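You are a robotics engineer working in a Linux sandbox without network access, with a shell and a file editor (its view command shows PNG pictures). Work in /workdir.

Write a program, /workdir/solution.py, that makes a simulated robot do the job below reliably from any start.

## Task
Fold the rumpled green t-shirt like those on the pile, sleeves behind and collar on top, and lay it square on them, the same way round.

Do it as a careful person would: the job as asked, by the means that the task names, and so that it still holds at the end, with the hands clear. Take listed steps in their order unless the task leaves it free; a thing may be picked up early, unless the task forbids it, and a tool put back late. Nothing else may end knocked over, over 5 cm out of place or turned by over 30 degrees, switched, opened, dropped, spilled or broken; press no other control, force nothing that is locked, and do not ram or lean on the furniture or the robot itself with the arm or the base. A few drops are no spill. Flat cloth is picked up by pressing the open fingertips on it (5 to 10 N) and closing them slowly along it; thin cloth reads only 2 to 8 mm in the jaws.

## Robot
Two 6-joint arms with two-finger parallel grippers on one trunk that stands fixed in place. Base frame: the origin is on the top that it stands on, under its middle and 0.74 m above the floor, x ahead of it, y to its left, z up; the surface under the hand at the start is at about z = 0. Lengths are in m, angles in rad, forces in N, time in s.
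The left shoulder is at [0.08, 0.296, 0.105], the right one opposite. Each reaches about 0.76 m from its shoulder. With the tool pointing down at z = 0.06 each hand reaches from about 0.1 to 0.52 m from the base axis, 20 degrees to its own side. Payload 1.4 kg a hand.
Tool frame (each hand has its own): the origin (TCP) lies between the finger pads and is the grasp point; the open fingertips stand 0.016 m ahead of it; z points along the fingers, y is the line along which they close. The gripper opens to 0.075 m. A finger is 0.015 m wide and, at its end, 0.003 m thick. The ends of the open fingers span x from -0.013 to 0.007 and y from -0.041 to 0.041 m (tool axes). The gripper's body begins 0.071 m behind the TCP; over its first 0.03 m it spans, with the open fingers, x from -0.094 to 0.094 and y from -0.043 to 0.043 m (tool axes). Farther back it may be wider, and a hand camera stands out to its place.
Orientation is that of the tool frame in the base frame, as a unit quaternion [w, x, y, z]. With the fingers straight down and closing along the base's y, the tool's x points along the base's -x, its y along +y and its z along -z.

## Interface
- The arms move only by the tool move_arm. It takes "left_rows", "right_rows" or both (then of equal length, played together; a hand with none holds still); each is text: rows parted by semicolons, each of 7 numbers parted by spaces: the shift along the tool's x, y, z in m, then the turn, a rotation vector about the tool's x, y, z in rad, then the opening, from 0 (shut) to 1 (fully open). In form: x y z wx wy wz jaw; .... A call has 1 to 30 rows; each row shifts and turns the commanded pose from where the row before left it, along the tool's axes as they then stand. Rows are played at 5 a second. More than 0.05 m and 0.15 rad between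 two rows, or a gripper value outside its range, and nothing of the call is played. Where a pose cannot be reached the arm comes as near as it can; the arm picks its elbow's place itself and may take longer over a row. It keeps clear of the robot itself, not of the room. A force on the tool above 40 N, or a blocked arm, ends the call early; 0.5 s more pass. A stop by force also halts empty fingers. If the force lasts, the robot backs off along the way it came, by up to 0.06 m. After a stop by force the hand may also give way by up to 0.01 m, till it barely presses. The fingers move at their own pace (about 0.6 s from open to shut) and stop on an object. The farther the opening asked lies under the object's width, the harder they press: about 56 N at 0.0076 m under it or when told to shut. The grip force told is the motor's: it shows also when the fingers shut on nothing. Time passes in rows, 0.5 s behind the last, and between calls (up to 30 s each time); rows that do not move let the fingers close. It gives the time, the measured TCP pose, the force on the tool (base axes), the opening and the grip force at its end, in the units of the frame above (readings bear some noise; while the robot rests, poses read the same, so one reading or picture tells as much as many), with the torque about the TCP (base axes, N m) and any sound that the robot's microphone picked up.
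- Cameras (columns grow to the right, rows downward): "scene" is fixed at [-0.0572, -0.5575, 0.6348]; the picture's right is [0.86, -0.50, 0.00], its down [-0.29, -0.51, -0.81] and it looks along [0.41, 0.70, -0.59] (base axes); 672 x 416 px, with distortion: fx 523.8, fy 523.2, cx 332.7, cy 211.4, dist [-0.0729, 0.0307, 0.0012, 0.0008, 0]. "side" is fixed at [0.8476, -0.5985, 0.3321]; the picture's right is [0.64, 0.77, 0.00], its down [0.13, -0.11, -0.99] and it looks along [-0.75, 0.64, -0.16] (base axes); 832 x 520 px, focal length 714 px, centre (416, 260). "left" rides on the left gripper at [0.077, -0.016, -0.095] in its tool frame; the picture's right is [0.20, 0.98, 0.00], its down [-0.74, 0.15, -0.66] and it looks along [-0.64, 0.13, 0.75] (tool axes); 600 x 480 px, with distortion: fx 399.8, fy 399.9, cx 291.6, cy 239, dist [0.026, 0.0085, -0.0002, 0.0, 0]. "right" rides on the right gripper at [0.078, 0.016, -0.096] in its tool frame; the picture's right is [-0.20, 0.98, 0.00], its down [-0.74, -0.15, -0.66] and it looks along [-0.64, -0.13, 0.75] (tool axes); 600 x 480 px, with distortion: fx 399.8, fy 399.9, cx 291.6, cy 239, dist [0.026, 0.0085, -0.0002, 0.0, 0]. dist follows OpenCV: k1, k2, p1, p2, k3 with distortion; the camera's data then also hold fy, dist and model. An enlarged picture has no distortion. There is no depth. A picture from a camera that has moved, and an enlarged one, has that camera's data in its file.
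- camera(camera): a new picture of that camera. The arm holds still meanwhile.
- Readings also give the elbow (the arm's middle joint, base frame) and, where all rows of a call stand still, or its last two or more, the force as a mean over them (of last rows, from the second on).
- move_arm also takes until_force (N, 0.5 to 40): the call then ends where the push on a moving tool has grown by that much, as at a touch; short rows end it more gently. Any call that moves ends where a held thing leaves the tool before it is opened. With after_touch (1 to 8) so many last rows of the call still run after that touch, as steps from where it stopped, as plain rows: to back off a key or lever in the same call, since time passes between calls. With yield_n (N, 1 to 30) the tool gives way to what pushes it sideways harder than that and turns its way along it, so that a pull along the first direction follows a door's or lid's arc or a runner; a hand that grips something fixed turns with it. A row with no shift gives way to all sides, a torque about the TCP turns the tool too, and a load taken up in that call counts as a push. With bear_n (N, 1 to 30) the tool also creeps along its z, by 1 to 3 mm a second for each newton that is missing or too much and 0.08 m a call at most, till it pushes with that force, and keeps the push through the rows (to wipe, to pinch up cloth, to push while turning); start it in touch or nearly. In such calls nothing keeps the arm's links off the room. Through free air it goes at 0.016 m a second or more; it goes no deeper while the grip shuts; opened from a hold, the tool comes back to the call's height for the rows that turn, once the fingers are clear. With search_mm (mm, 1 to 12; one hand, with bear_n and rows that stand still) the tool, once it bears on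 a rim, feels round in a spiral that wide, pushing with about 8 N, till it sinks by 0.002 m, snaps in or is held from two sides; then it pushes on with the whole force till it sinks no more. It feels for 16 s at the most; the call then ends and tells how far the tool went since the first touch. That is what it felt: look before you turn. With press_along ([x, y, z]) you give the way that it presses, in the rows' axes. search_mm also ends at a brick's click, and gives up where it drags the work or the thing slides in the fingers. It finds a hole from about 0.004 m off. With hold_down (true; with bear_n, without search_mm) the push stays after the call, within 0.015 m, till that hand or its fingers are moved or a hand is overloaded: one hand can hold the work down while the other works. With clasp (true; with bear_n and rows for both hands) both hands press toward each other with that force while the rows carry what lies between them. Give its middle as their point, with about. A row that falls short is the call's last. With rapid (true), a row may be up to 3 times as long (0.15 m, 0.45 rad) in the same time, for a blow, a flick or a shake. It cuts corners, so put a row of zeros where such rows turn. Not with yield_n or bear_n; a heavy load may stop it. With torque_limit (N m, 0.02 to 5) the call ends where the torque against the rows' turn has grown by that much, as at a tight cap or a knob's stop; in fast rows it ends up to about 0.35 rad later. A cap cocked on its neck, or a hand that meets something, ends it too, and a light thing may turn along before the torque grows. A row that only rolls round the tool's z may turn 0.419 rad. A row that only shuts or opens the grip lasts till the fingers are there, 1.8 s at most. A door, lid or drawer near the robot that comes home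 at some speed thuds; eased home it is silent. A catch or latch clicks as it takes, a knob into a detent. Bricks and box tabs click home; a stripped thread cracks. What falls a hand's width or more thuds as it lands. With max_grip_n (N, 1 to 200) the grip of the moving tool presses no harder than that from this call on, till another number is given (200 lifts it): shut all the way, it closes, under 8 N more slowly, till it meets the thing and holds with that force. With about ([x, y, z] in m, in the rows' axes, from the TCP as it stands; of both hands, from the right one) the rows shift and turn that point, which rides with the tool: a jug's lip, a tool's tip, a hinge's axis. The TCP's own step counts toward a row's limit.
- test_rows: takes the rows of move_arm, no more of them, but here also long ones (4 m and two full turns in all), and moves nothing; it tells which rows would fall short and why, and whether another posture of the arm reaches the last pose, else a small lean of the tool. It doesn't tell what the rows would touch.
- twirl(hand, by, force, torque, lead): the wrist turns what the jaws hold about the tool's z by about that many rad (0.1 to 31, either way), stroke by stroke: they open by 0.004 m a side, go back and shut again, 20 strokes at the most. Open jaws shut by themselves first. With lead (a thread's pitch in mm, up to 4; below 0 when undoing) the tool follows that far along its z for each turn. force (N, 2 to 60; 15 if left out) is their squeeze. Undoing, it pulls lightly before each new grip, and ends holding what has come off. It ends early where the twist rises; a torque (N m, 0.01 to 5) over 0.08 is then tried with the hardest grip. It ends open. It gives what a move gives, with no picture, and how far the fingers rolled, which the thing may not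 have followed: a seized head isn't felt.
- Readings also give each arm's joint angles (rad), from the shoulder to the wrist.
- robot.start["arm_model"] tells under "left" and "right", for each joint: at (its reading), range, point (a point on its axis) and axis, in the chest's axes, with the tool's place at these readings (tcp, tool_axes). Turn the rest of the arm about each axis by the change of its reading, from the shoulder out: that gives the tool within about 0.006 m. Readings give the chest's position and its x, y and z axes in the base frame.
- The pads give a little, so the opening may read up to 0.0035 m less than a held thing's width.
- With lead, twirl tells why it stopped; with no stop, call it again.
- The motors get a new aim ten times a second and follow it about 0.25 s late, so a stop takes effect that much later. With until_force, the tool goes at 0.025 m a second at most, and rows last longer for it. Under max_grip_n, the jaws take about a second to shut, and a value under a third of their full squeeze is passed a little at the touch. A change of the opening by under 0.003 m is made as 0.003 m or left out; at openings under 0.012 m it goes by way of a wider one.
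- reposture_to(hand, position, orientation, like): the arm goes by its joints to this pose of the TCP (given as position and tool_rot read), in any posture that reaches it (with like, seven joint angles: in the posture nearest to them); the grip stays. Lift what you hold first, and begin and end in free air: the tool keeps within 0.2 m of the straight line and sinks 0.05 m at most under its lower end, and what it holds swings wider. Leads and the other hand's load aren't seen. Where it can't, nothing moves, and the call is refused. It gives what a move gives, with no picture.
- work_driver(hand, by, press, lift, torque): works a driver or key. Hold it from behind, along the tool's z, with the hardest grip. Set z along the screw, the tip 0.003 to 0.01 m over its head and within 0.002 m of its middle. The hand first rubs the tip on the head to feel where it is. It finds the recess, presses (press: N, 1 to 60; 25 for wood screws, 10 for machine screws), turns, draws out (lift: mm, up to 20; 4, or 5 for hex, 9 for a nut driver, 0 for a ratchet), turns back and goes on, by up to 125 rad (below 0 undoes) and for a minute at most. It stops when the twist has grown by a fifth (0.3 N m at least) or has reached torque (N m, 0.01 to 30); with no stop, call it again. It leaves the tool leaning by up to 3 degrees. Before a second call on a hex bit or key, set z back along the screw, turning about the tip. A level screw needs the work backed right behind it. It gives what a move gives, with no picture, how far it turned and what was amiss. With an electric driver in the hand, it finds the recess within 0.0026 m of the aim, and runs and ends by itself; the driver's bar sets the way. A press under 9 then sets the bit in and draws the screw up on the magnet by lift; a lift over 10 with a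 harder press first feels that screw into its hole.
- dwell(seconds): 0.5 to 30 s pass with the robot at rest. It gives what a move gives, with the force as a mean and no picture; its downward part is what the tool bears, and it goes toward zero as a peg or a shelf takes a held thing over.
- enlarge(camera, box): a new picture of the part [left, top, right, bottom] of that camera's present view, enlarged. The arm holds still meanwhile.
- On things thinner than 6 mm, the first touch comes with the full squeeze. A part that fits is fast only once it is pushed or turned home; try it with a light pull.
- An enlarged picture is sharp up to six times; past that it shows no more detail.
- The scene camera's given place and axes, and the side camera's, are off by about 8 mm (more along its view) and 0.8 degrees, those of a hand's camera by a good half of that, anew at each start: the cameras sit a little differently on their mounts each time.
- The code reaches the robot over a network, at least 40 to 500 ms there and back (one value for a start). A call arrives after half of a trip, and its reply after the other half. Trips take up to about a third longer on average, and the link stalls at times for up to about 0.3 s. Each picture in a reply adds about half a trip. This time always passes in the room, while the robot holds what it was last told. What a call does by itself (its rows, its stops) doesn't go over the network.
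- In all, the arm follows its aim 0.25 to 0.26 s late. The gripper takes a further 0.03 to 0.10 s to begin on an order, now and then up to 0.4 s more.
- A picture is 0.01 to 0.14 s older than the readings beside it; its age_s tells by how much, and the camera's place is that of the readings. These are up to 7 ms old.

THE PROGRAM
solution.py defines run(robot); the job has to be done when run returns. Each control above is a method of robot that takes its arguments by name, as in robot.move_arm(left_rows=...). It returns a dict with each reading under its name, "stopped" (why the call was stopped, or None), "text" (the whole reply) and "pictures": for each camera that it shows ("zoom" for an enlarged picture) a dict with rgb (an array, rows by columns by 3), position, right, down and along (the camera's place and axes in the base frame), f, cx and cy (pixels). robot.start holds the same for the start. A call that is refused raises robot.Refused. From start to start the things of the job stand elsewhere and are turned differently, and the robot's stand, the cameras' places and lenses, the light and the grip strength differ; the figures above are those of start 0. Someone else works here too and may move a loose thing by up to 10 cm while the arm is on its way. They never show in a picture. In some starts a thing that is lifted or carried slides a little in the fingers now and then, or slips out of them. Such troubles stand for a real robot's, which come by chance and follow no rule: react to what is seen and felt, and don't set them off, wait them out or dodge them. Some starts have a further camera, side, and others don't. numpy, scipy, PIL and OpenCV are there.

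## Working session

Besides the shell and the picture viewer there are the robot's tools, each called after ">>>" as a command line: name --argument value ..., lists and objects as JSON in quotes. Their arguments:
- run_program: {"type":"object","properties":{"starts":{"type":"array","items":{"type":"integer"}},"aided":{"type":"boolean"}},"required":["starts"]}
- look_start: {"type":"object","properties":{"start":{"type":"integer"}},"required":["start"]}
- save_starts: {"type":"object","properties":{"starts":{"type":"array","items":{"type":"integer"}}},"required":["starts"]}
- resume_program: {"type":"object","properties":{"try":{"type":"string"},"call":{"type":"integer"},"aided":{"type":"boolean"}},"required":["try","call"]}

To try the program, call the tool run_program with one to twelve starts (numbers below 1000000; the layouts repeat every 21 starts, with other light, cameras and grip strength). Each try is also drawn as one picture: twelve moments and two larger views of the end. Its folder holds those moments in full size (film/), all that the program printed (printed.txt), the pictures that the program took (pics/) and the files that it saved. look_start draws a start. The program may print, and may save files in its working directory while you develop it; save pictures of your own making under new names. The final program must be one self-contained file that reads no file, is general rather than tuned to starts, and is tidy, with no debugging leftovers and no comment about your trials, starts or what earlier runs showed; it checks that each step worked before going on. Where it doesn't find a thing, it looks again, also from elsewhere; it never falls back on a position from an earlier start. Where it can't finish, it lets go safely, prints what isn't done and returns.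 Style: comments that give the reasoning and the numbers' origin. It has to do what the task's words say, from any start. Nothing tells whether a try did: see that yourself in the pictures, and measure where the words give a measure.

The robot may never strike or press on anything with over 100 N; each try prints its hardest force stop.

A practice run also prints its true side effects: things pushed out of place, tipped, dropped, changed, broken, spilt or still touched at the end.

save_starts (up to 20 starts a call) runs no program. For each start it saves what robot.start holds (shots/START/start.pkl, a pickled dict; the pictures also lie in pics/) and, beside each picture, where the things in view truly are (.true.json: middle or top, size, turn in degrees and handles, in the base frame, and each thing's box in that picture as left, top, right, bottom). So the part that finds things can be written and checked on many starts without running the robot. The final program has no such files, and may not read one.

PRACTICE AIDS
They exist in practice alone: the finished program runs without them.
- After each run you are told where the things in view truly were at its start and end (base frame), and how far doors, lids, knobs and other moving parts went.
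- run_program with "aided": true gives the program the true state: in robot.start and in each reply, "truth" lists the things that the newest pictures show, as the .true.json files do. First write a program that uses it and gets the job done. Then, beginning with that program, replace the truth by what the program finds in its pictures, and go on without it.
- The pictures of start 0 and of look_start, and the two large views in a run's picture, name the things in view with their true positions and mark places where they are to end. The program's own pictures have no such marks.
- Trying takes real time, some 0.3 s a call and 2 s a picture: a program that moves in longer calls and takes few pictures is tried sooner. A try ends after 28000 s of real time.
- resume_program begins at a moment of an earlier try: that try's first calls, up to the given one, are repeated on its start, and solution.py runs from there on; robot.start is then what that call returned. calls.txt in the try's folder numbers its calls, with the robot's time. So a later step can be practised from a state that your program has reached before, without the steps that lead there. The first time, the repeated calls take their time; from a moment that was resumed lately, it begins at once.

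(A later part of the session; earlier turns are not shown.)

```bash
cd /workdir && ls && ls src runs | head -100
```

```text
base.py
cal1.py
cal2.py
cal3.py
cal4.py
cal5.py
cal6.py
e1.py
e2.py
e3.py
e4.py
e5.py
e6.py
e7.py
e8.py
ends.py
kin.py
meas.py
ortho.py
pics
runs
sheet.py
shots
show.py
solution.py
src
start0
t1.py
t2.py
v
views.py
runs:
003_start0
004_start19
005_start19
006_start0
006_start10
006_start19
007_start0
007_start1
007_start10
007_start11
007_start2
007_start3
007_start4
007_start5
007_start6
007_start7
007_start8
007_start9
008_start10
008_start19
008_start3
010_start103
010_start124
010_start145
010_start166
010_start187
010_start19
010_start208
010_start229
010_start250
010_start40
010_start61
010_start82
011_start0
011_start14
011_start15
011_start19
011_start2
011_start4
011_start6
011_start9
012_start0
012_start1
012_start11
012_start19
012_start2
012_start3

src:
a_geometry.py
b_motion.py
c_vision.py
d_map.py
dev.py
```

```bash
cd /workdir && cat src/a_geometry.py src/b_motion.py
```

```text
import cv2
import numpy as np
from scipy import ndimage
from scipy.spatial import cKDTree
from scipy.spatial.transform import Rotation

HANDS = ("left", "right")
SIDE = {"left": 1, "right": -1}
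UP = np.array([0.0, 0.0, 1.0])
TIP = 0.016        # the fingertips stand this far ahead of the TCP
FULL_GAP = 0.075   # the gripper's whole opening


class Trouble(Exception):
    """A step did not work out."""


# ---------------------------------------------------------------- geometry

def vec(*numbers):
    return np.array(numbers, float)


def turn(rotvec):
    return cv2.Rodrigues(np.array(rotvec, float))[0]


def rotvec(matrix):
    return Rotation.from_matrix(matrix).as_rotvec()


def along(degrees):
    """The level unit vector with this heading."""
    return vec(np.cos(np.radians(degrees)), np.sin(np.radians(degrees)), 0)


def heading(v):
    return np.degrees(np.arctan2(v[1], v[0]))


def wrap(degrees):
    return (degrees + 180) % 360 - 180


def tool(yaw, lean=0.0, toward=0.0):
    """Fingers down, closing across the heading `yaw`; then the tips lean toward a heading."""
    down = turn(np.radians(yaw) * UP) @ np.diag([-1.0, 1.0, -1.0])
    return turn(np.radians(lean) * along(toward - 90)) @ down


class Arm:
    """One arm's kinematics, from the model that the robot gives."""

    MOVING = [0, 1, 3, 4, 5, 6]   # the third of the seven readings belongs to no joint

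    def __init__(self, model, chest):
        self.rest = np.array(model["at"])[self.MOVING]
        self.points = np.array(model["point"])[self.MOVING] + chest
        axes = np.array(model["axis"])[self.MOVING]
        self.axes = axes / np.linalg.norm(axes, axis=1, keepdims=True)
        self.tcp = np.array(model["tcp"]) + chest
        self.tool_axes = Rotation.from_matrix(np.array(model["tool_axes"]).T).as_matrix()
        # The margin keeps a trailing or sagging arm off its joints' ends.
        self.low, self.high = (np.array(model["range"])[self.MOVING] + [0.06, -0.06]).T
        self.foot = self.points[0] * [1, 1, 0]
        self.offset = np.zeros(6)   # true joint angles less the readings
        self.mount = np.zeros(6)    # the camera's true turn and shift on its mount

    def chain(self, q):
        """The tool's place and axes, and each joint's place and axis."""
        rot, shift, points, axes = np.eye(3), np.zeros(3), [], []
        for point, axis, angle in zip(self.points, self.axes, q - self.rest):
            points.append(rot @ point + shift)
            axes.append(rot @ axis)
            step = turn(axis * angle)
            shift = rot @ (point - step @ point) + shift
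            rot = rot @ step
        return rot @ self.tcp + shift, rot @ self.tool_axes, np.array(points), np.array(axes)

    def pose(self, q):
        return self.chain(q)[:2]

    def solve(self, place, axes, q):
        """True joint angles for a pose, from the guess q; at a joint's end the lean gives way."""
        weight = 0.02   # m per rad: the place counts far more than the lean
        low, high = self.low + self.offset, self.high + self.offset
        q = np.clip(q, low, high)
        for _ in range(40):
            p, rot, points, hinges = self.chain(q)
            error = np.r_[place - p, weight * rotvec(axes @ rot.T)]
            jacobian = np.r_[np.cross(hinges, p - points).T, weight * hinges.T]
            free = np.ones(6, bool)
            for _ in range(3):
                j = jacobian * free
                step = np.linalg.solve(j.T @ j + 2e-5 * np.eye(6), j.T @ error)
                stuck = ((q <= low) & (step < 0)) | ((q >= high) & (step > 0))
                if not stuck.any():
                    break
                free &= ~stuck
            size = np.abs(step).max()
            q = np.clip(q + step * 0.3 / max(size, 0.3), low, high)
            if size < 1e-3:
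                break
        return q


# ---------------------------------------------------------------- moving

class Hands:
    """Moves the fingertips in true coordinates, through the robot's relative rows."""

    def __init__(self, robot):
        self.robot, self.now = robot, robot.start
        chest = np.array(self.now["chest position"])
        self.arms = {h: Arm(self.now["arm_model"][h], chest) for h in HANDS}
        # Rows count along the commanded axes, so these are tracked; the commanded place is
        # taken from the reading at each call, which cancels the soft joints' sag.
        self.aimed = {h: self.read_pose(h)[1] for h in HANDS}
        self.jaw = {h: 1.0 for h in HANDS}

    def readings(self, hand):
        return np.array(self.now[hand + "_joint angles"])[Arm.MOVING]

    def joints(self, hand):
        return self.readings(hand) + self.arms[hand].offset

    def read_pose(self, hand):
        w, x, y, z = self.now[hand + "_tool_rot"]
        return np.array(self.now[hand + "_position"]), Rotation.from_quat([x, y, z, w]).as_matrix()

    def pose(self, hand):
        """The fingertips' true place and the tool's true axes."""
        place, axes = self.arms[hand].pose(self.joints(hand))
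        return place + TIP * axes[:, 2], axes

    def gap(self, hand):
        return self.now[hand + "_finger_gap"]

    def upright(self, hand, tip, yaw, lean=0.0):
        """A pose as upright as the arm allows there: high or far, the tips must lean outward."""
        out = (tip - self.arms[hand].foot) * [1, 1, 0]
        need = max(np.interp(tip[2], [0.10, 0.19, 0.29, 0.39, 0.49], [0, 13, 33, 56, 77]),
                   np.interp(np.linalg.norm(out), [0.43, 0.55, 0.66, 0.72], [0, 22, 47, 60]))
        return tip, tool(yaw, max(lean, need), heading(out))

    def call(self, rows, **options):
        """One call of move_arm; a stop leaves the command where the tool is."""
        self.now = self.robot.move_arm(**options, **{
            h + "_rows": ";".join(" ".join(f"{x:.5f}" for x in row) for row in rows[h])
            for h in rows})
        if self.now["stopped"] or "out of reach" in self.now["text"]:
            self.aimed.update({h: self.read_pose(h)[1] for h in rows})
            raise Trouble(self.now["stopped"] or "a pose was out of reach")

    def play(self, paths):
        """Play equally long lists of true joint angles, split into rows that are short enough."""
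        last = {h: (self.read_pose(h)[0], self.aimed[h]) for h in paths}
        rows = {h: [] for h in paths}
        for step in zip(*paths.values()):
            goal = {h: self.arms[h].pose(q - self.arms[h].offset) for h, q in zip(paths, step)}
            shift = {h: goal[h][0] - last[h][0] for h in paths}
            swing = {h: rotvec(last[h][1].T @ goal[h][1]) for h in paths}
            parts = 1 + int(max(max(np.linalg.norm(shift[h]) / 0.049,
                                    np.linalg.norm(swing[h]) / 0.148) for h in paths))
            for h in paths:
                rows[h] += [[*(shift[h] @ last[h][1] @ turn(swing[h] * k / parts) / parts),
                             *(swing[h] / parts), self.jaw[h]] for k in range(parts)]
            last = goal
        self.aimed.update({h: last[h][1] for h in paths})
        for first in range(0, len(next(iter(rows.values()))), 30):
            self.call({h: rows[h][first:first + 30] for h in rows})

    def move(self, *waypoints, pace=0.04):
        """Straight lines through waypoints {hand: (fingertips, axes)}, pace metres a row."""
        last = {h: self.pose(h) for h in waypoints[0]}
        paths = {h: [self.joints(h)] for h in last}
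        for goal in waypoints:
            swing = {h: rotvec(last[h][1].T @ goal[h][1]) for h in last}
            steps = 1 + int(max(max(np.linalg.norm(goal[h][0] - last[h][0]) / pace,
                                    np.linalg.norm(swing[h]) / 0.13) for h in last))
            for share in np.arange(1, steps + 1) / steps:
                for h in last:
                    axes = last[h][1] @ turn(swing[h] * share)
                    tip = last[h][0] + (goal[h][0] - last[h][0]) * share
                    paths[h].append(self.arms[h].solve(tip - TIP * axes[:, 2], axes, paths[h][-1]))
            last = goal
        self.play({h: path[1:] for h, path in paths.items()})

    def swing(self, goals):
        """Go to true joint angles {hand: q} by the joints, which never meets a joint's end."""
        steps = 1
        for h, q in goals.items():
            poses = [self.arms[h].pose(a) for a in np.linspace(self.joints(h), q, 9)]
            steps = max([steps] + [8 * max(np.linalg.norm(a[0] - b[0]) / 0.046,
                                           np.linalg.norm(rotvec(a[1].T @ b[1])) / 0.14)
                                   for a, b in zip(poses, poses[1:])])
        self.play({h: np.linspace(self.joints(h), q, int(steps) + 2)[1:] for h, q in goals.items()})

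    def swing_to(self, goals):
        """Go to poses {hand: (fingertips, axes)} by the joints."""
        self.swing({h: self.arms[h].solve(tip - TIP * axes[:, 2], axes, self.guess(h, tip, axes))
                    for h, (tip, axes) in goals.items()})

    def guess(self, hand, tip, axes):
        """Of a few plain postures that face the place, the one whose tool is turned most alike."""
        arm = self.arms[hand]
        postures = [vec(0, 0, 1.6, 1.3, 1.57, roll) for roll in (-1.6, -0.8, 0, 0.8, 1.6)]
        for q in postures:
            q[0] = np.radians(heading(tip - arm.foot)) * arm.axes[0, 2]
        return min(postures, key=lambda q: np.linalg.norm(rotvec(arm.pose(q)[1].T @ axes)))

    def settle(self, goals):
        """Friction leaves the tool some millimetres short: add what is missing, twice at most."""
        for _ in range(2):
            if all(np.linalg.norm(self.pose(h)[0] - tip) < 0.003 for h, (tip, _) in goals.items()):
                return
            self.move(goals)

    def stand(self, hands, rows=1, **options):
        self.call({h: [[0, 0, 0, 0, 0, 0, self.jaw[h]]] * rows for h in hands}, **options)

    def grip(self, hands, opening):
        self.jaw.update({h: opening for h in hands})
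        self.stand(hands)

    def press(self, hand, force):
        """Creep straight down from just above the cloth until the fingertips bear on it."""
        down = [float(x) for x in -UP @ self.aimed[hand]]
        for _ in range(5):
            height = self.pose(hand)[0][2]
            self.stand([hand], 4, bear_n=force, press_along=down)
            if height - self.pose(hand)[0][2] < 0.002:
                return
        raise Trouble("the fingers did not come to rest on the cloth")

    def picture(self, hand):
        return self.readings(hand), self.robot.camera(camera=hand)["pictures"][hand]

    def view(self, hand):
        return View(self.arms[hand], *self.picture(hand))
```

```bash
cd /workdir && cat src/c_vision.py src/d_map.py src/dev.py
```

```text
# ---------------------------------------------------------------- seeing

CLOTH_Z = 0.003   # the outline of two flat layers of cloth lies about this high


def tint_of(rgb):
    """Green less red as a share of all light: shadows and exposure do not change it."""
    smooth = cv2.GaussianBlur(rgb.astype(np.float32), (0, 0), 0.8)
    return (smooth[..., 1] - smooth[..., 0]) / (smooth.sum(2) + 20)


def own_hand(pictures):
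    """The pixels that are dark and not green in most of a hand's pictures: its open gripper."""
    votes = 0
    for picture in pictures:
        level = cv2.GaussianBlur(picture["rgb"].max(2), (0, 0), 1)
        votes += (level < 0.62 * np.percentile(level, 80)) & (tint_of(picture["rgb"]) < 0.03)
    parts = ndimage.label(ndimage.binary_opening(votes > 0.7 * len(pictures)))[0]
    return ndimage.binary_fill_holes(np.isin(parts, parts[-1][parts[-1] > 0]))


class View:
    """A hand camera's picture, sorted into green cloth, bare table and the rest."""

    def __init__(self, arm, readings, picture):
        self.arm, self.readings, self.rgb = arm, readings, picture["rgb"]
        self.lens = np.array([[picture["f"], 0, picture["cx"]],
                              [0, picture.get("fy", picture["f"]), picture["cy"]], [0, 0, 1]])
        self.dist = np.array(picture.get("dist", np.zeros(5)), float)
        self.play = np.zeros(6)   # this posture's own turn and shift, from the joints' slack
        p, rot = arm.pose(readings)
        axes = np.array([picture["right"], picture["down"], picture["along"]]).T
        self.axes_on_tool = rot.T @ Rotation.from_matrix(axes).as_matrix()
        self.place_on_tool = rot.T @ (np.array(picture["position"]) - p)

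        tint = tint_of(self.rgb)
        clearance = ndimage.distance_transform_edt(~arm.in_picture)
        self.clear = clearance > 4
        self.cloth = ndimage.binary_opening((tint > 0.03) & self.clear, iterations=2)
        self.cloth = ndimage.binary_fill_holes(self.cloth)   # the print belongs to the cloth
        self.table = ndimage.binary_opening((tint < -0.035) & self.clear) & ~self.cloth

        edge = self.cloth & ~ndimage.binary_erosion(self.cloth, border_value=1)
        edge &= (ndimage.distance_transform_edt(~self.table) < 4.5) & (clearance > 8)
        rows, cols = (a[::4] for a in np.nonzero(edge))
        blur = cv2.GaussianBlur(self.cloth.astype(np.float32), (0, 0), 3)
        inward = np.stack([g[rows, cols] for g in np.gradient(blur)[::-1]], 1)
        inward /= np.linalg.norm(inward, axis=1, keepdims=True) + 1e-9
        pixels = np.c_[cols, rows].astype(float)
        self.edge_rays = self.rays(pixels)
        self.tangent_rays = self.rays(pixels + inward[:, ::-1] * [1, -1])

    def fingertip_miss(self, mount):
        """How many pixels the two fingertips are seen from where this mount would show them."""
        tips = vec([0.007, -0.039, TIP], [0.007, 0.039, TIP]) - self.place_on_tool
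        rows, cols = np.nonzero(self.arm.in_picture)
        seen = []
        for u, v in self._pixels(tips @ self.axes_on_tool):
            near = np.hypot(cols - u, rows - v) < 60
            top = near & (rows < rows[near].min() + 4)
            seen.append([cols[top].mean(), rows[top].min()])
        shown = self._pixels((tips - mount[3:]) @ turn(mount[:3]) @ self.axes_on_tool)
        return (shown - seen).ravel()

    def _pixels(self, seen):
        depth = np.maximum(seen[..., 2], 1e-3)
        x, y = seen[..., 0] / depth, seen[..., 1] / depth
        k1, k2, p1, p2, k3 = self.dist
        r2 = np.minimum(x * x + y * y, 2.0)
        scale = 1 + r2 * (k1 + r2 * (k2 + r2 * k3))
        x, y = (x * scale + 2 * p1 * x * y + p2 * (r2 + 2 * x * x),
                y * scale + p1 * (r2 + 2 * y * y) + 2 * p2 * x * y)
        return np.stack([x, y], -1) * np.diag(self.lens)[:2] + self.lens[:2, 2]

    def rays(self, pixels):
        if len(pixels) == 0:
            return np.zeros((0, 3))
        flat = cv2.undistortPoints(pixels[:, None], self.lens, self.dist)[:, 0]
        return np.c_[flat, np.ones(len(flat))]

    def camera(self):
        """The camera's true place and axes, as well as they are known."""
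        p, rot = self.arm.pose(self.readings + self.arm.offset)
        p, rot = p + self.play[3:], turn(self.play[:3]) @ rot
        return (p + rot @ (self.place_on_tool + self.arm.mount[3:]),
                rot @ turn(self.arm.mount[:3]) @ self.axes_on_tool)

    def project(self, points):
        place, axes = self.camera()
        return self._pixels((points - place) @ axes)

    def outline(self, z=CLOTH_Z):
        """The cloth's edge cast on the level z: points and their unit normals."""
        place, axes = self.camera()
        cast = []
        for rays in (self.edge_rays, self.tangent_rays):
            way = rays @ axes.T
            cast.append(place + way * (z - place[2]) / np.minimum(way[:, 2:], -1e-3))
        normals = np.cross(cast[1] - cast[0], UP)
        return cast[0], normals / (np.linalg.norm(normals, axis=1, keepdims=True) + 1e-12)


def pair_up(points, normals, others, other_normals, reach):
    """Indices of outline points that lie within reach of each other and face the same way."""
    if len(points) == 0 or len(others) == 0:
        return np.zeros(0, int), np.zeros(0, int)
    tree = cKDTree(np.c_[others, reach * other_normals])
    distance, nearest = tree.query(np.c_[points, reach * normals])
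    near = np.flatnonzero(distance < reach)
    return near, nearest[near]


def calibrate(views):
    """Find the joints' offsets and the cameras' mounts that make all views' outlines agree.

    Returns for each view the share of its outline that other views confirm within 4 mm.
    """
    arms = list(dict.fromkeys(view.arm for view in views))
    first_play = 12 * len(arms)
    # What to expect: joints 2 degrees off, mounts 0.5 degrees and 3 mm, as the robot's
    # description has it; a posture's own slack is a fraction of that.
    spread = np.r_[np.tile([0.04] * 6 + [0.008] * 3 + [0.004] * 3, len(arms)),
                   np.tile([0.008] * 3 + [0.002] * 3, len(views))]
    x = np.zeros(len(spread))
    for reach in np.r_[np.geomspace(0.08, 0.004, 14), 0.004, 0.004]:
        for i, arm in enumerate(arms):
            arm.offset, arm.mount = x[12 * i:12 * i + 6], x[12 * i + 6:12 * i + 12]
        outlines, slopes = [], []
        prior = np.diag(spread ** -2)
        for k, view in enumerate(views):
            own = slice(first_play + 6 * k, first_play + 6 * k + 6)
            view.play = x[own]
            tcp, rot, joints, hinges = view.arm.chain(view.readings + view.arm.offset)
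            place = view.camera()[0]
            # How the camera turns and shifts with each unknown.
            motion = np.zeros((6, len(x)))
            i = 12 * arms.index(view.arm)
            motion[:, i:i + 6] = np.r_[hinges.T, np.cross(hinges, place - joints).T]
            motion[:3, i + 6:i + 9] = motion[3:, i + 9:i + 12] = rot
            motion[:, own] = np.eye(6)
            motion[3:, own][:, :3] = np.cross(np.eye(3), place - tcp).T
            # The fingertips themselves are only some millimetres off.
            tip = np.zeros((3, len(x)))
            tip[:, i:i + 6] = np.cross(hinges, tcp - joints).T
            prior += tip.T @ tip / (0.008 ** 2 * len(views))
            points, normals = view.outline()
            ray = points - place
            # A ray's foot slides along the ray to stay on the table.
            felt = normals - UP * ((normals * ray).sum(1) / ray[:, 2])[:, None]
            outlines.append((points, normals))
            slopes.append(np.c_[np.cross(ray, felt), felt] @ motion)
        normal, gradient = prior, prior @ x
        for i, arm in enumerate(arms):
            view = next(view for view in views if view.arm is arm)
            miss = view.fingertip_miss(arm.mount)
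            slope = np.zeros((4, len(x)))
            for k, nudge in enumerate(1e-4 * np.eye(6)):
                slope[:, 12 * i + 6 + k] = (view.fingertip_miss(arm.mount + nudge) - miss) / 1e-4
            normal += slope.T @ slope / 2 ** 2   # a tip is found to 2 pixels
            gradient += slope.T @ miss / 2 ** 2
        confirmed = [np.zeros(len(points), bool) for points, _ in outlines]
        for a, b in zip(*np.triu_indices(len(views), 1)):
            i, j = pair_up(*outlines[a], *outlines[b], reach)
            miss = ((outlines[a][0][i] - outlines[b][0][j]) * outlines[b][1][j]).sum(1)
            # Neighbouring points err alike, so each counts for little.
            weight = 0.3 / len(views) / ((reach / 4) ** 2 + miss ** 2)
            slope = slopes[a][i] - slopes[b][j]
            normal += slope.T @ (slope * weight[:, None])
            gradient += slope.T @ (miss * weight)
            confirmed[a][i] = confirmed[b][j] = True
        x = x - np.linalg.solve(normal, gradient)
    return np.array([c.mean() if len(c) else 0.0 for c in confirmed])


CELL = 0.002                  # the map's grain
MAP_X, MAP_Y = (-0.06, 0.80), (-0.72, 0.52)   # all that the arms reach


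class Map:
    """Views merged on the level z, as seen from straight above."""

    def __init__(self, views, z=CLOTH_Z):
        x, y = np.meshgrid(np.arange(*MAP_X, CELL), np.arange(*MAP_Y, CELL), indexing="ij")
        self.points = np.stack([x, y, np.full_like(x, z)], -1)
        cloth, table = np.zeros((2, *x.shape), bool)
        colour, weights = np.zeros((*x.shape, 3)), np.zeros(x.shape)
        for view in views:
            pixels = view.project(self.points).astype(np.float32)
            layers = np.dstack([view.cloth, view.table, view.clear]).astype(np.float32)
            layers = cv2.remap(layers, pixels, None, cv2.INTER_LINEAR) > 0.5
            cloth |= layers[..., 0]
            table |= layers[..., 1]
            # The steepest view of a spot shows it best.
            ray = self.points - view.camera()[0]
            weight = layers[..., 2] * (ray[..., 2] ** 2 / (ray ** 2).sum(-1)) ** 8
            colour += cv2.remap(view.rgb, pixels, None, cv2.INTER_LINEAR) * weight[..., None]
            weights += weight
        self.rgb = (colour / (weights[..., None] + 1e-30)).astype(np.uint8)
        self.table = table
        # What stands up hides the table behind it from one view, but not from another.
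        self.cloth = ndimage.binary_fill_holes(ndimage.binary_opening(cloth & ~table, iterations=2))

    def pieces(self):
        """The masks of the pieces of cloth over 100 cm2, the largest first."""
        labels, count = ndimage.label(self.cloth)
        masks = [labels == k for k in 1 + np.argsort(-np.bincount(labels.ravel())[1:])[:4]]
        return [m for m in masks if m.sum() * CELL ** 2 > 0.01]

    def contour(self, mask):
        """The mask's outline as complex numbers, anticlockwise, one every CELL."""
        found = cv2.findContours(mask.astype(np.uint8), cv2.RETR_EXTERNAL, cv2.CHAIN_APPROX_NONE)
        cols, rows = max(found[0], key=len)[:, 0].T
        line = ndimage.gaussian_filter1d(self.points[rows, cols, :2], 1.5, axis=0, mode="wrap")
        line = line @ [1, 1j]
        if (np.conj(line) * np.roll(line, -1)).imag.sum() < 0:
            line = line[::-1]
        return evenly(np.r_[line, line[0]])


def evenly(line):
    length = np.r_[0, np.cumsum(np.abs(np.diff(line)))]
    return np.interp(np.arange(0, length[-1], CELL), length, line)


class Frame:
    """A place and a heading on the table; frame(s, t) lies s ahead of it and t to its left."""

    def __init__(self, origin, yaw):
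        self.origin, self.yaw = vec(origin[0], origin[1], 0), yaw

    def __call__(self, s, t=0.0, z=0.0):
        return self.origin + s * along(self.yaw) + t * along(self.yaw + 90) + z * UP

    def local(self, points):
        return (points - self.origin) @ turn(np.radians(self.yaw) * UP)


def match(contour, corners, accept=lambda frame: True):
    """Where a stretch of the contour runs most like the line through corners [(s, t), ...].

    Returns the frame of those corners and the mean miss.
    """
    shape = evenly(np.array(corners) @ [1, 1j])
    stretches = contour[(np.arange(len(contour))[:, None] + np.arange(len(shape))) % len(contour)]
    centred = stretches - stretches.mean(1, keepdims=True)
    spin = np.exp(1j * np.angle(centred @ np.conj(shape - shape.mean())))
    miss = np.abs(centred - spin[:, None] * (shape - shape.mean())).mean(1)
    for k in np.argsort(miss):
        origin = stretches[k].mean() - spin[k] * shape.mean()
        frame = Frame((origin.real, origin.imag), np.degrees(np.angle(spin[k])))
        if accept(frame):
            return frame, miss[k]
    return None, np.inf


# ---- development only
import time, pickle, glob, json
say=print; _LOG=[]
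def log(*a):
    if not _LOG: _LOG.append(open('log.txt','w'))
    say(*a,file=_LOG[0],flush=True)
class Spy:
    def __init__(s,r):
        s.r=r; s.start=r.start; s.n=0; s.Refused=r.Refused; s.truth=None; s.tl=''; s.seen=set()
    def __getattr__(s,name):
        def f(**kw):
            t=time.time(); L=getattr(s.r,name)(**kw); s.n+=1
            if 'clock' in L:
                hs=[h for h in HANDS if h+'_rows' in kw]; n=kw[hs[0]+'_rows'].count(';')+1 if hs else 0
                o={k:v for k,v in kw.items() if 'rows' not in k and k!='press_along'}
                log(f"[{s.n}] {time.time()-t:.0f}s t={L['clock']} n={n} {o or ''} {(L['stopped'] or '')[:90]}",*[f"| {h[0]} {(s.H.pose(h)[0]*1e3).round().astype(int) if 0 else (true_tip(s.H,L,h)*1e3).round().astype(int)} F{np.round(L[h+'_wrist_force']).astype(int)} g{L[h+'_finger_gap']*1e3:.1f}/{L[h+'_grasp_force']:.0f}" for h in hs])
                for l in L['text'].split('\n'):
                    if not l.startswith(('left_','right_','chest','clock','stopped')) and 'joints allow' not in l and 'so far' not in l: log('     >>',l[:250])
                e=np.array(L['left_elbow'])
                if e[1]-e[0]>0.45: log('     !! left elbow',e)
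            if 'truth' in L:
                T=L['truth']; T=T['things'] if isinstance(T,dict) else T
                for th in T:
                    if th['name']=='green t-shirt': s.truth=th; s.tl=f"own {(np.array(th['own_corners'])*1e3).round().astype(int).tolist()} neck {(np.array(th['neck'])*1e3).round().astype(int).tolist()} open {th['lies_open']} top {th['top_z']}"
            return L
        return f
def true_tip(H,L,h):
    p,R=H.arms[h].pose(np.array(L[h+'_joint angles'])[Arm.MOVING]+H.arms[h].offset); return p+TIP*R[:,2]
def snap(H,cams,tag):
    for c in cams.split():
        if c=='side' and 'side' not in H.robot.start.get('pictures',{}): continue
        p=H.robot.camera(camera=c)['pictures'][c]; cv2.imwrite(f'p_{H.robot.n:03d}_{c}_{tag}.jpg',p['rgb'][...,::-1])
    log('   ',tag,H.robot.tl)
def draw(H,m,tag,marks=(),lines=()):
    im=np.ascontiguousarray(m.rgb[...,::-1]); k=2; im=cv2.resize(im,None,fx=k,fy=k,interpolation=cv2.INTER_CUBIC)
    px=lambda p:(int(((p[1]-MAP_Y[0])/CELL+0.5)*k),int(((p[0]-MAP_X[0])/CELL+0.5)*k))
    for x in np.arange(0,0.8,0.1):
        for y in np.arange(-0.7,0.51,0.1): cv2.circle(im,px((x,y)),1,(255,255,0),-1)
    for p in marks: cv2.circle(im,px(p),4,(0,0,255),-1)
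    for l in lines: cv2.polylines(im,[np.array([px(p) for p in l])],False,(0,255,255),1,cv2.LINE_AA)
    cv2.imwrite(f'm_{H.robot.n:03d}_{tag}.jpg',im[::-1,::-1]); log('   ',tag,H.robot.tl)
def which_start(robot):
    p=robot.start['pictures']['scene']['position']
    for f in glob.glob('/workdir/shots/*/pics/000_scene.json'):
        if np.abs(np.array(json.load(open(f))['position'])-p).max()<1e-3: return int(f.split('/')[3])
    return -1
```

```bash
cd /workdir && cat e8.py; wc -l base.py
```

```text
def hang_lay(b,t,psi=80,start=V(0.28,-0.17,0),run=0.40):
    c=V(*t['centre'][:2],0); a=hd(np.array(t['neck'])-c); A=rv([0,0,np.radians(a)])
    G={'left':c+A@[0.130,0.094,0],'right':c+A@[0.138,-0.062,0]}
    Rg={h:tool(a-S[h]*45,25) for h in HANDS}
    b.go({h:[(G[h]+[0,0,0.09],Rg[h],0.5),(G[h]+[0,0,0.03],Rg[h])] for h in HANDS})
    g=pinch(b,HANDS)
    def W(c,z,a,hw=0.095,rel=40):
        P={h:V(c[0],c[1],z)+S[h]*hw*U(a+90) for h in HANDS}
        return {h:(P[h],ori(h,P[h],np.clip(a-S[h]*rel,-90,95 if h=='right' else 15),25)) for h in HANDS}
    m=(G['left']+G['right'])/2; m=(m+V(0.33,0,0))/2
    b.go(seq({h:(G[h]+[0,0,0.08],None) for h in HANDS},W(m,0.28,a/2),W(V(0.36,-0.03,0),0.48,20)),step=0.045)
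    b.pic('scene','hang')
    b.go(seq(W(V(0.32,-0.13,0),0.47,55),W(start,0.46,psi),W(start,0.41,psi)),step=0.03)
    b.pic('scene','hang2')
    b.go(seq(*[W(start+U(psi)*run*f,0.41-0.375*f,psi) for f in(0.25,0.5,0.75,1)]),step=0.035)
    b.still(HANDS,[0.5])
    b.go({h:[(b.cmd[h][0]+[0,0,0.10],None)] for h in HANDS})
    return g
def zdrape(b,t,w=0.5,zrev=0.15,span=0.37,x0=0.29,y0=0.02):
    O=np.array(t['own_corners'])*[1,1,0]; n=V(*t['neck'][:2],0)
    hm=(O[0]+O[1])/2; e=(n-hm)/np.linalg.norm(n-hm); l=V(-e[1],e[0],0); a=hd(e)
    eh=(O[1]-O[0])/np.linalg.norm(O[1]-O[0])
    G={'left':n+0.088*l-0.02*e,'right':O[0]+0.063*eh+0.02*e}
    print('G',G,np.linalg.norm(G['left']-G['right']),a)
    Rg={'left':tool(a,0),'right':tool(a,0)}
    b.play({'left':b.jpath('left',b.kin['left'].ik(G['left']+[0,0,0.12],Rg['left'],V(0,0,1.5,1.3,1.5,-1.5))[0],w),'right':b.jpath('right',b.kin['right'].ik(G['right']+[0,0,0.12],Rg['right'])[0],w)})
    b.go({h:[(G[h]+[0,0,0.03],Rg[h])] for h in HANDS})
    b.pic('left right','pre')
    g=pinch(b,HANDS)
    def W(x,z,pit):
        R=tool(90,pit,0)
        return {h:(V(x,y0+S[h]*span/2,z)-0.016*R[:,2],R) for h in HANDS}
    b.go(seq({h:(G[h]+[0,0,0.06],None) for h in HANDS},W(0.31,0.2,25),W(x0+0.03,0.37,55),W(x0,0.36,55)),step=0.04)
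    b.pic('scene right','side')
    top=0.335-w*0.0375; d=top-zrev; xe=x0+d-(0.185-w*0.0375)
    b.go(seq(W(x0,top,45),W(x0+d,zrev,30)),step=0.02)
    b.pic('scene right','rev')
    b.go(seq(W((x0+d+xe)/2,zrev*0.62,30),W(xe,0.012,35)),step=0.02)
    b.pic('scene right','laid')
    b.still(HANDS,[0.3])
    b.go({h:[(b.cmd[h][0]-0.04*b.cmd[h][1][:,2],None),(b.cmd[h][0]-0.04*b.cmd[h][1][:,2]+[0,0,0.08],None)] for h in HANDS},step=0.02)
    return g,xe
def to_pile(b,t,pile,w=0.6):
    n=V(*t['neck'][:2],0); h='right'; G=n-V(0,0.215,0); R=tool(0,0)
    b.play({h:b.jpath(h,b.kin[h].ik(G+[0,0,0.12],R)[0],w)})
    b.go({h:[(G+[0,0,0.035],R)]})
    g=pinch(b,[h])
    a=pile['yaw']+90; C=V(*pile['centre'][:2],0.042); L=0.225-w*0.0375
    def W(u,z,pit):
        R=tool(a-90,pit,a); return (C+u*U(a)+z*Z-0.016*R[:,2],R)
    b.go({h:[(G+[0,0,0.15],R),(G+[0,0,0.32],ori(h,G+[0,0,0.32],0))]},step=0.03)
    b.pic('scene','half')
    b.go({h:[W(0.114,L+0.06,40),W(0.114,L,35)]},step=0.025)
    b.pic('scene','over')
    b.go({h:[W(0.114-L/2,L*0.55,25),W(0.114-L,0.015,25)]},step=0.02)
    b.still([h],[0.3])
    b.go({h:[(b.cmd[h][0]-0.04*b.cmd[h][1][:,2],None),(b.cmd[h][0]-0.04*b.cmd[h][1][:,2]+[0,0,0.1],None,1)]},step=0.02)
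    b.go({h:[(C+[0,0,0.17],ori(h,C+[0,0,0.17],a-90))]})
    b.pic('right scene','end')
    return g
def run(robot):
    b=Bot(robot); k=which_start(robot); t,pile=known(k)
    g=hang_lay(b,t); look(b,'flat'); say(g,b.tl)
    g=zdrape(b,b.truth,zrev=[0.14,0.165][k%2]); look(b,'strip'); say(g,b.tl)
    g=to_pile(b,b.truth,pile or dict(yaw=-89,centre=[0.248,-0.467])); say(g,b.tl)
183 base.py
```

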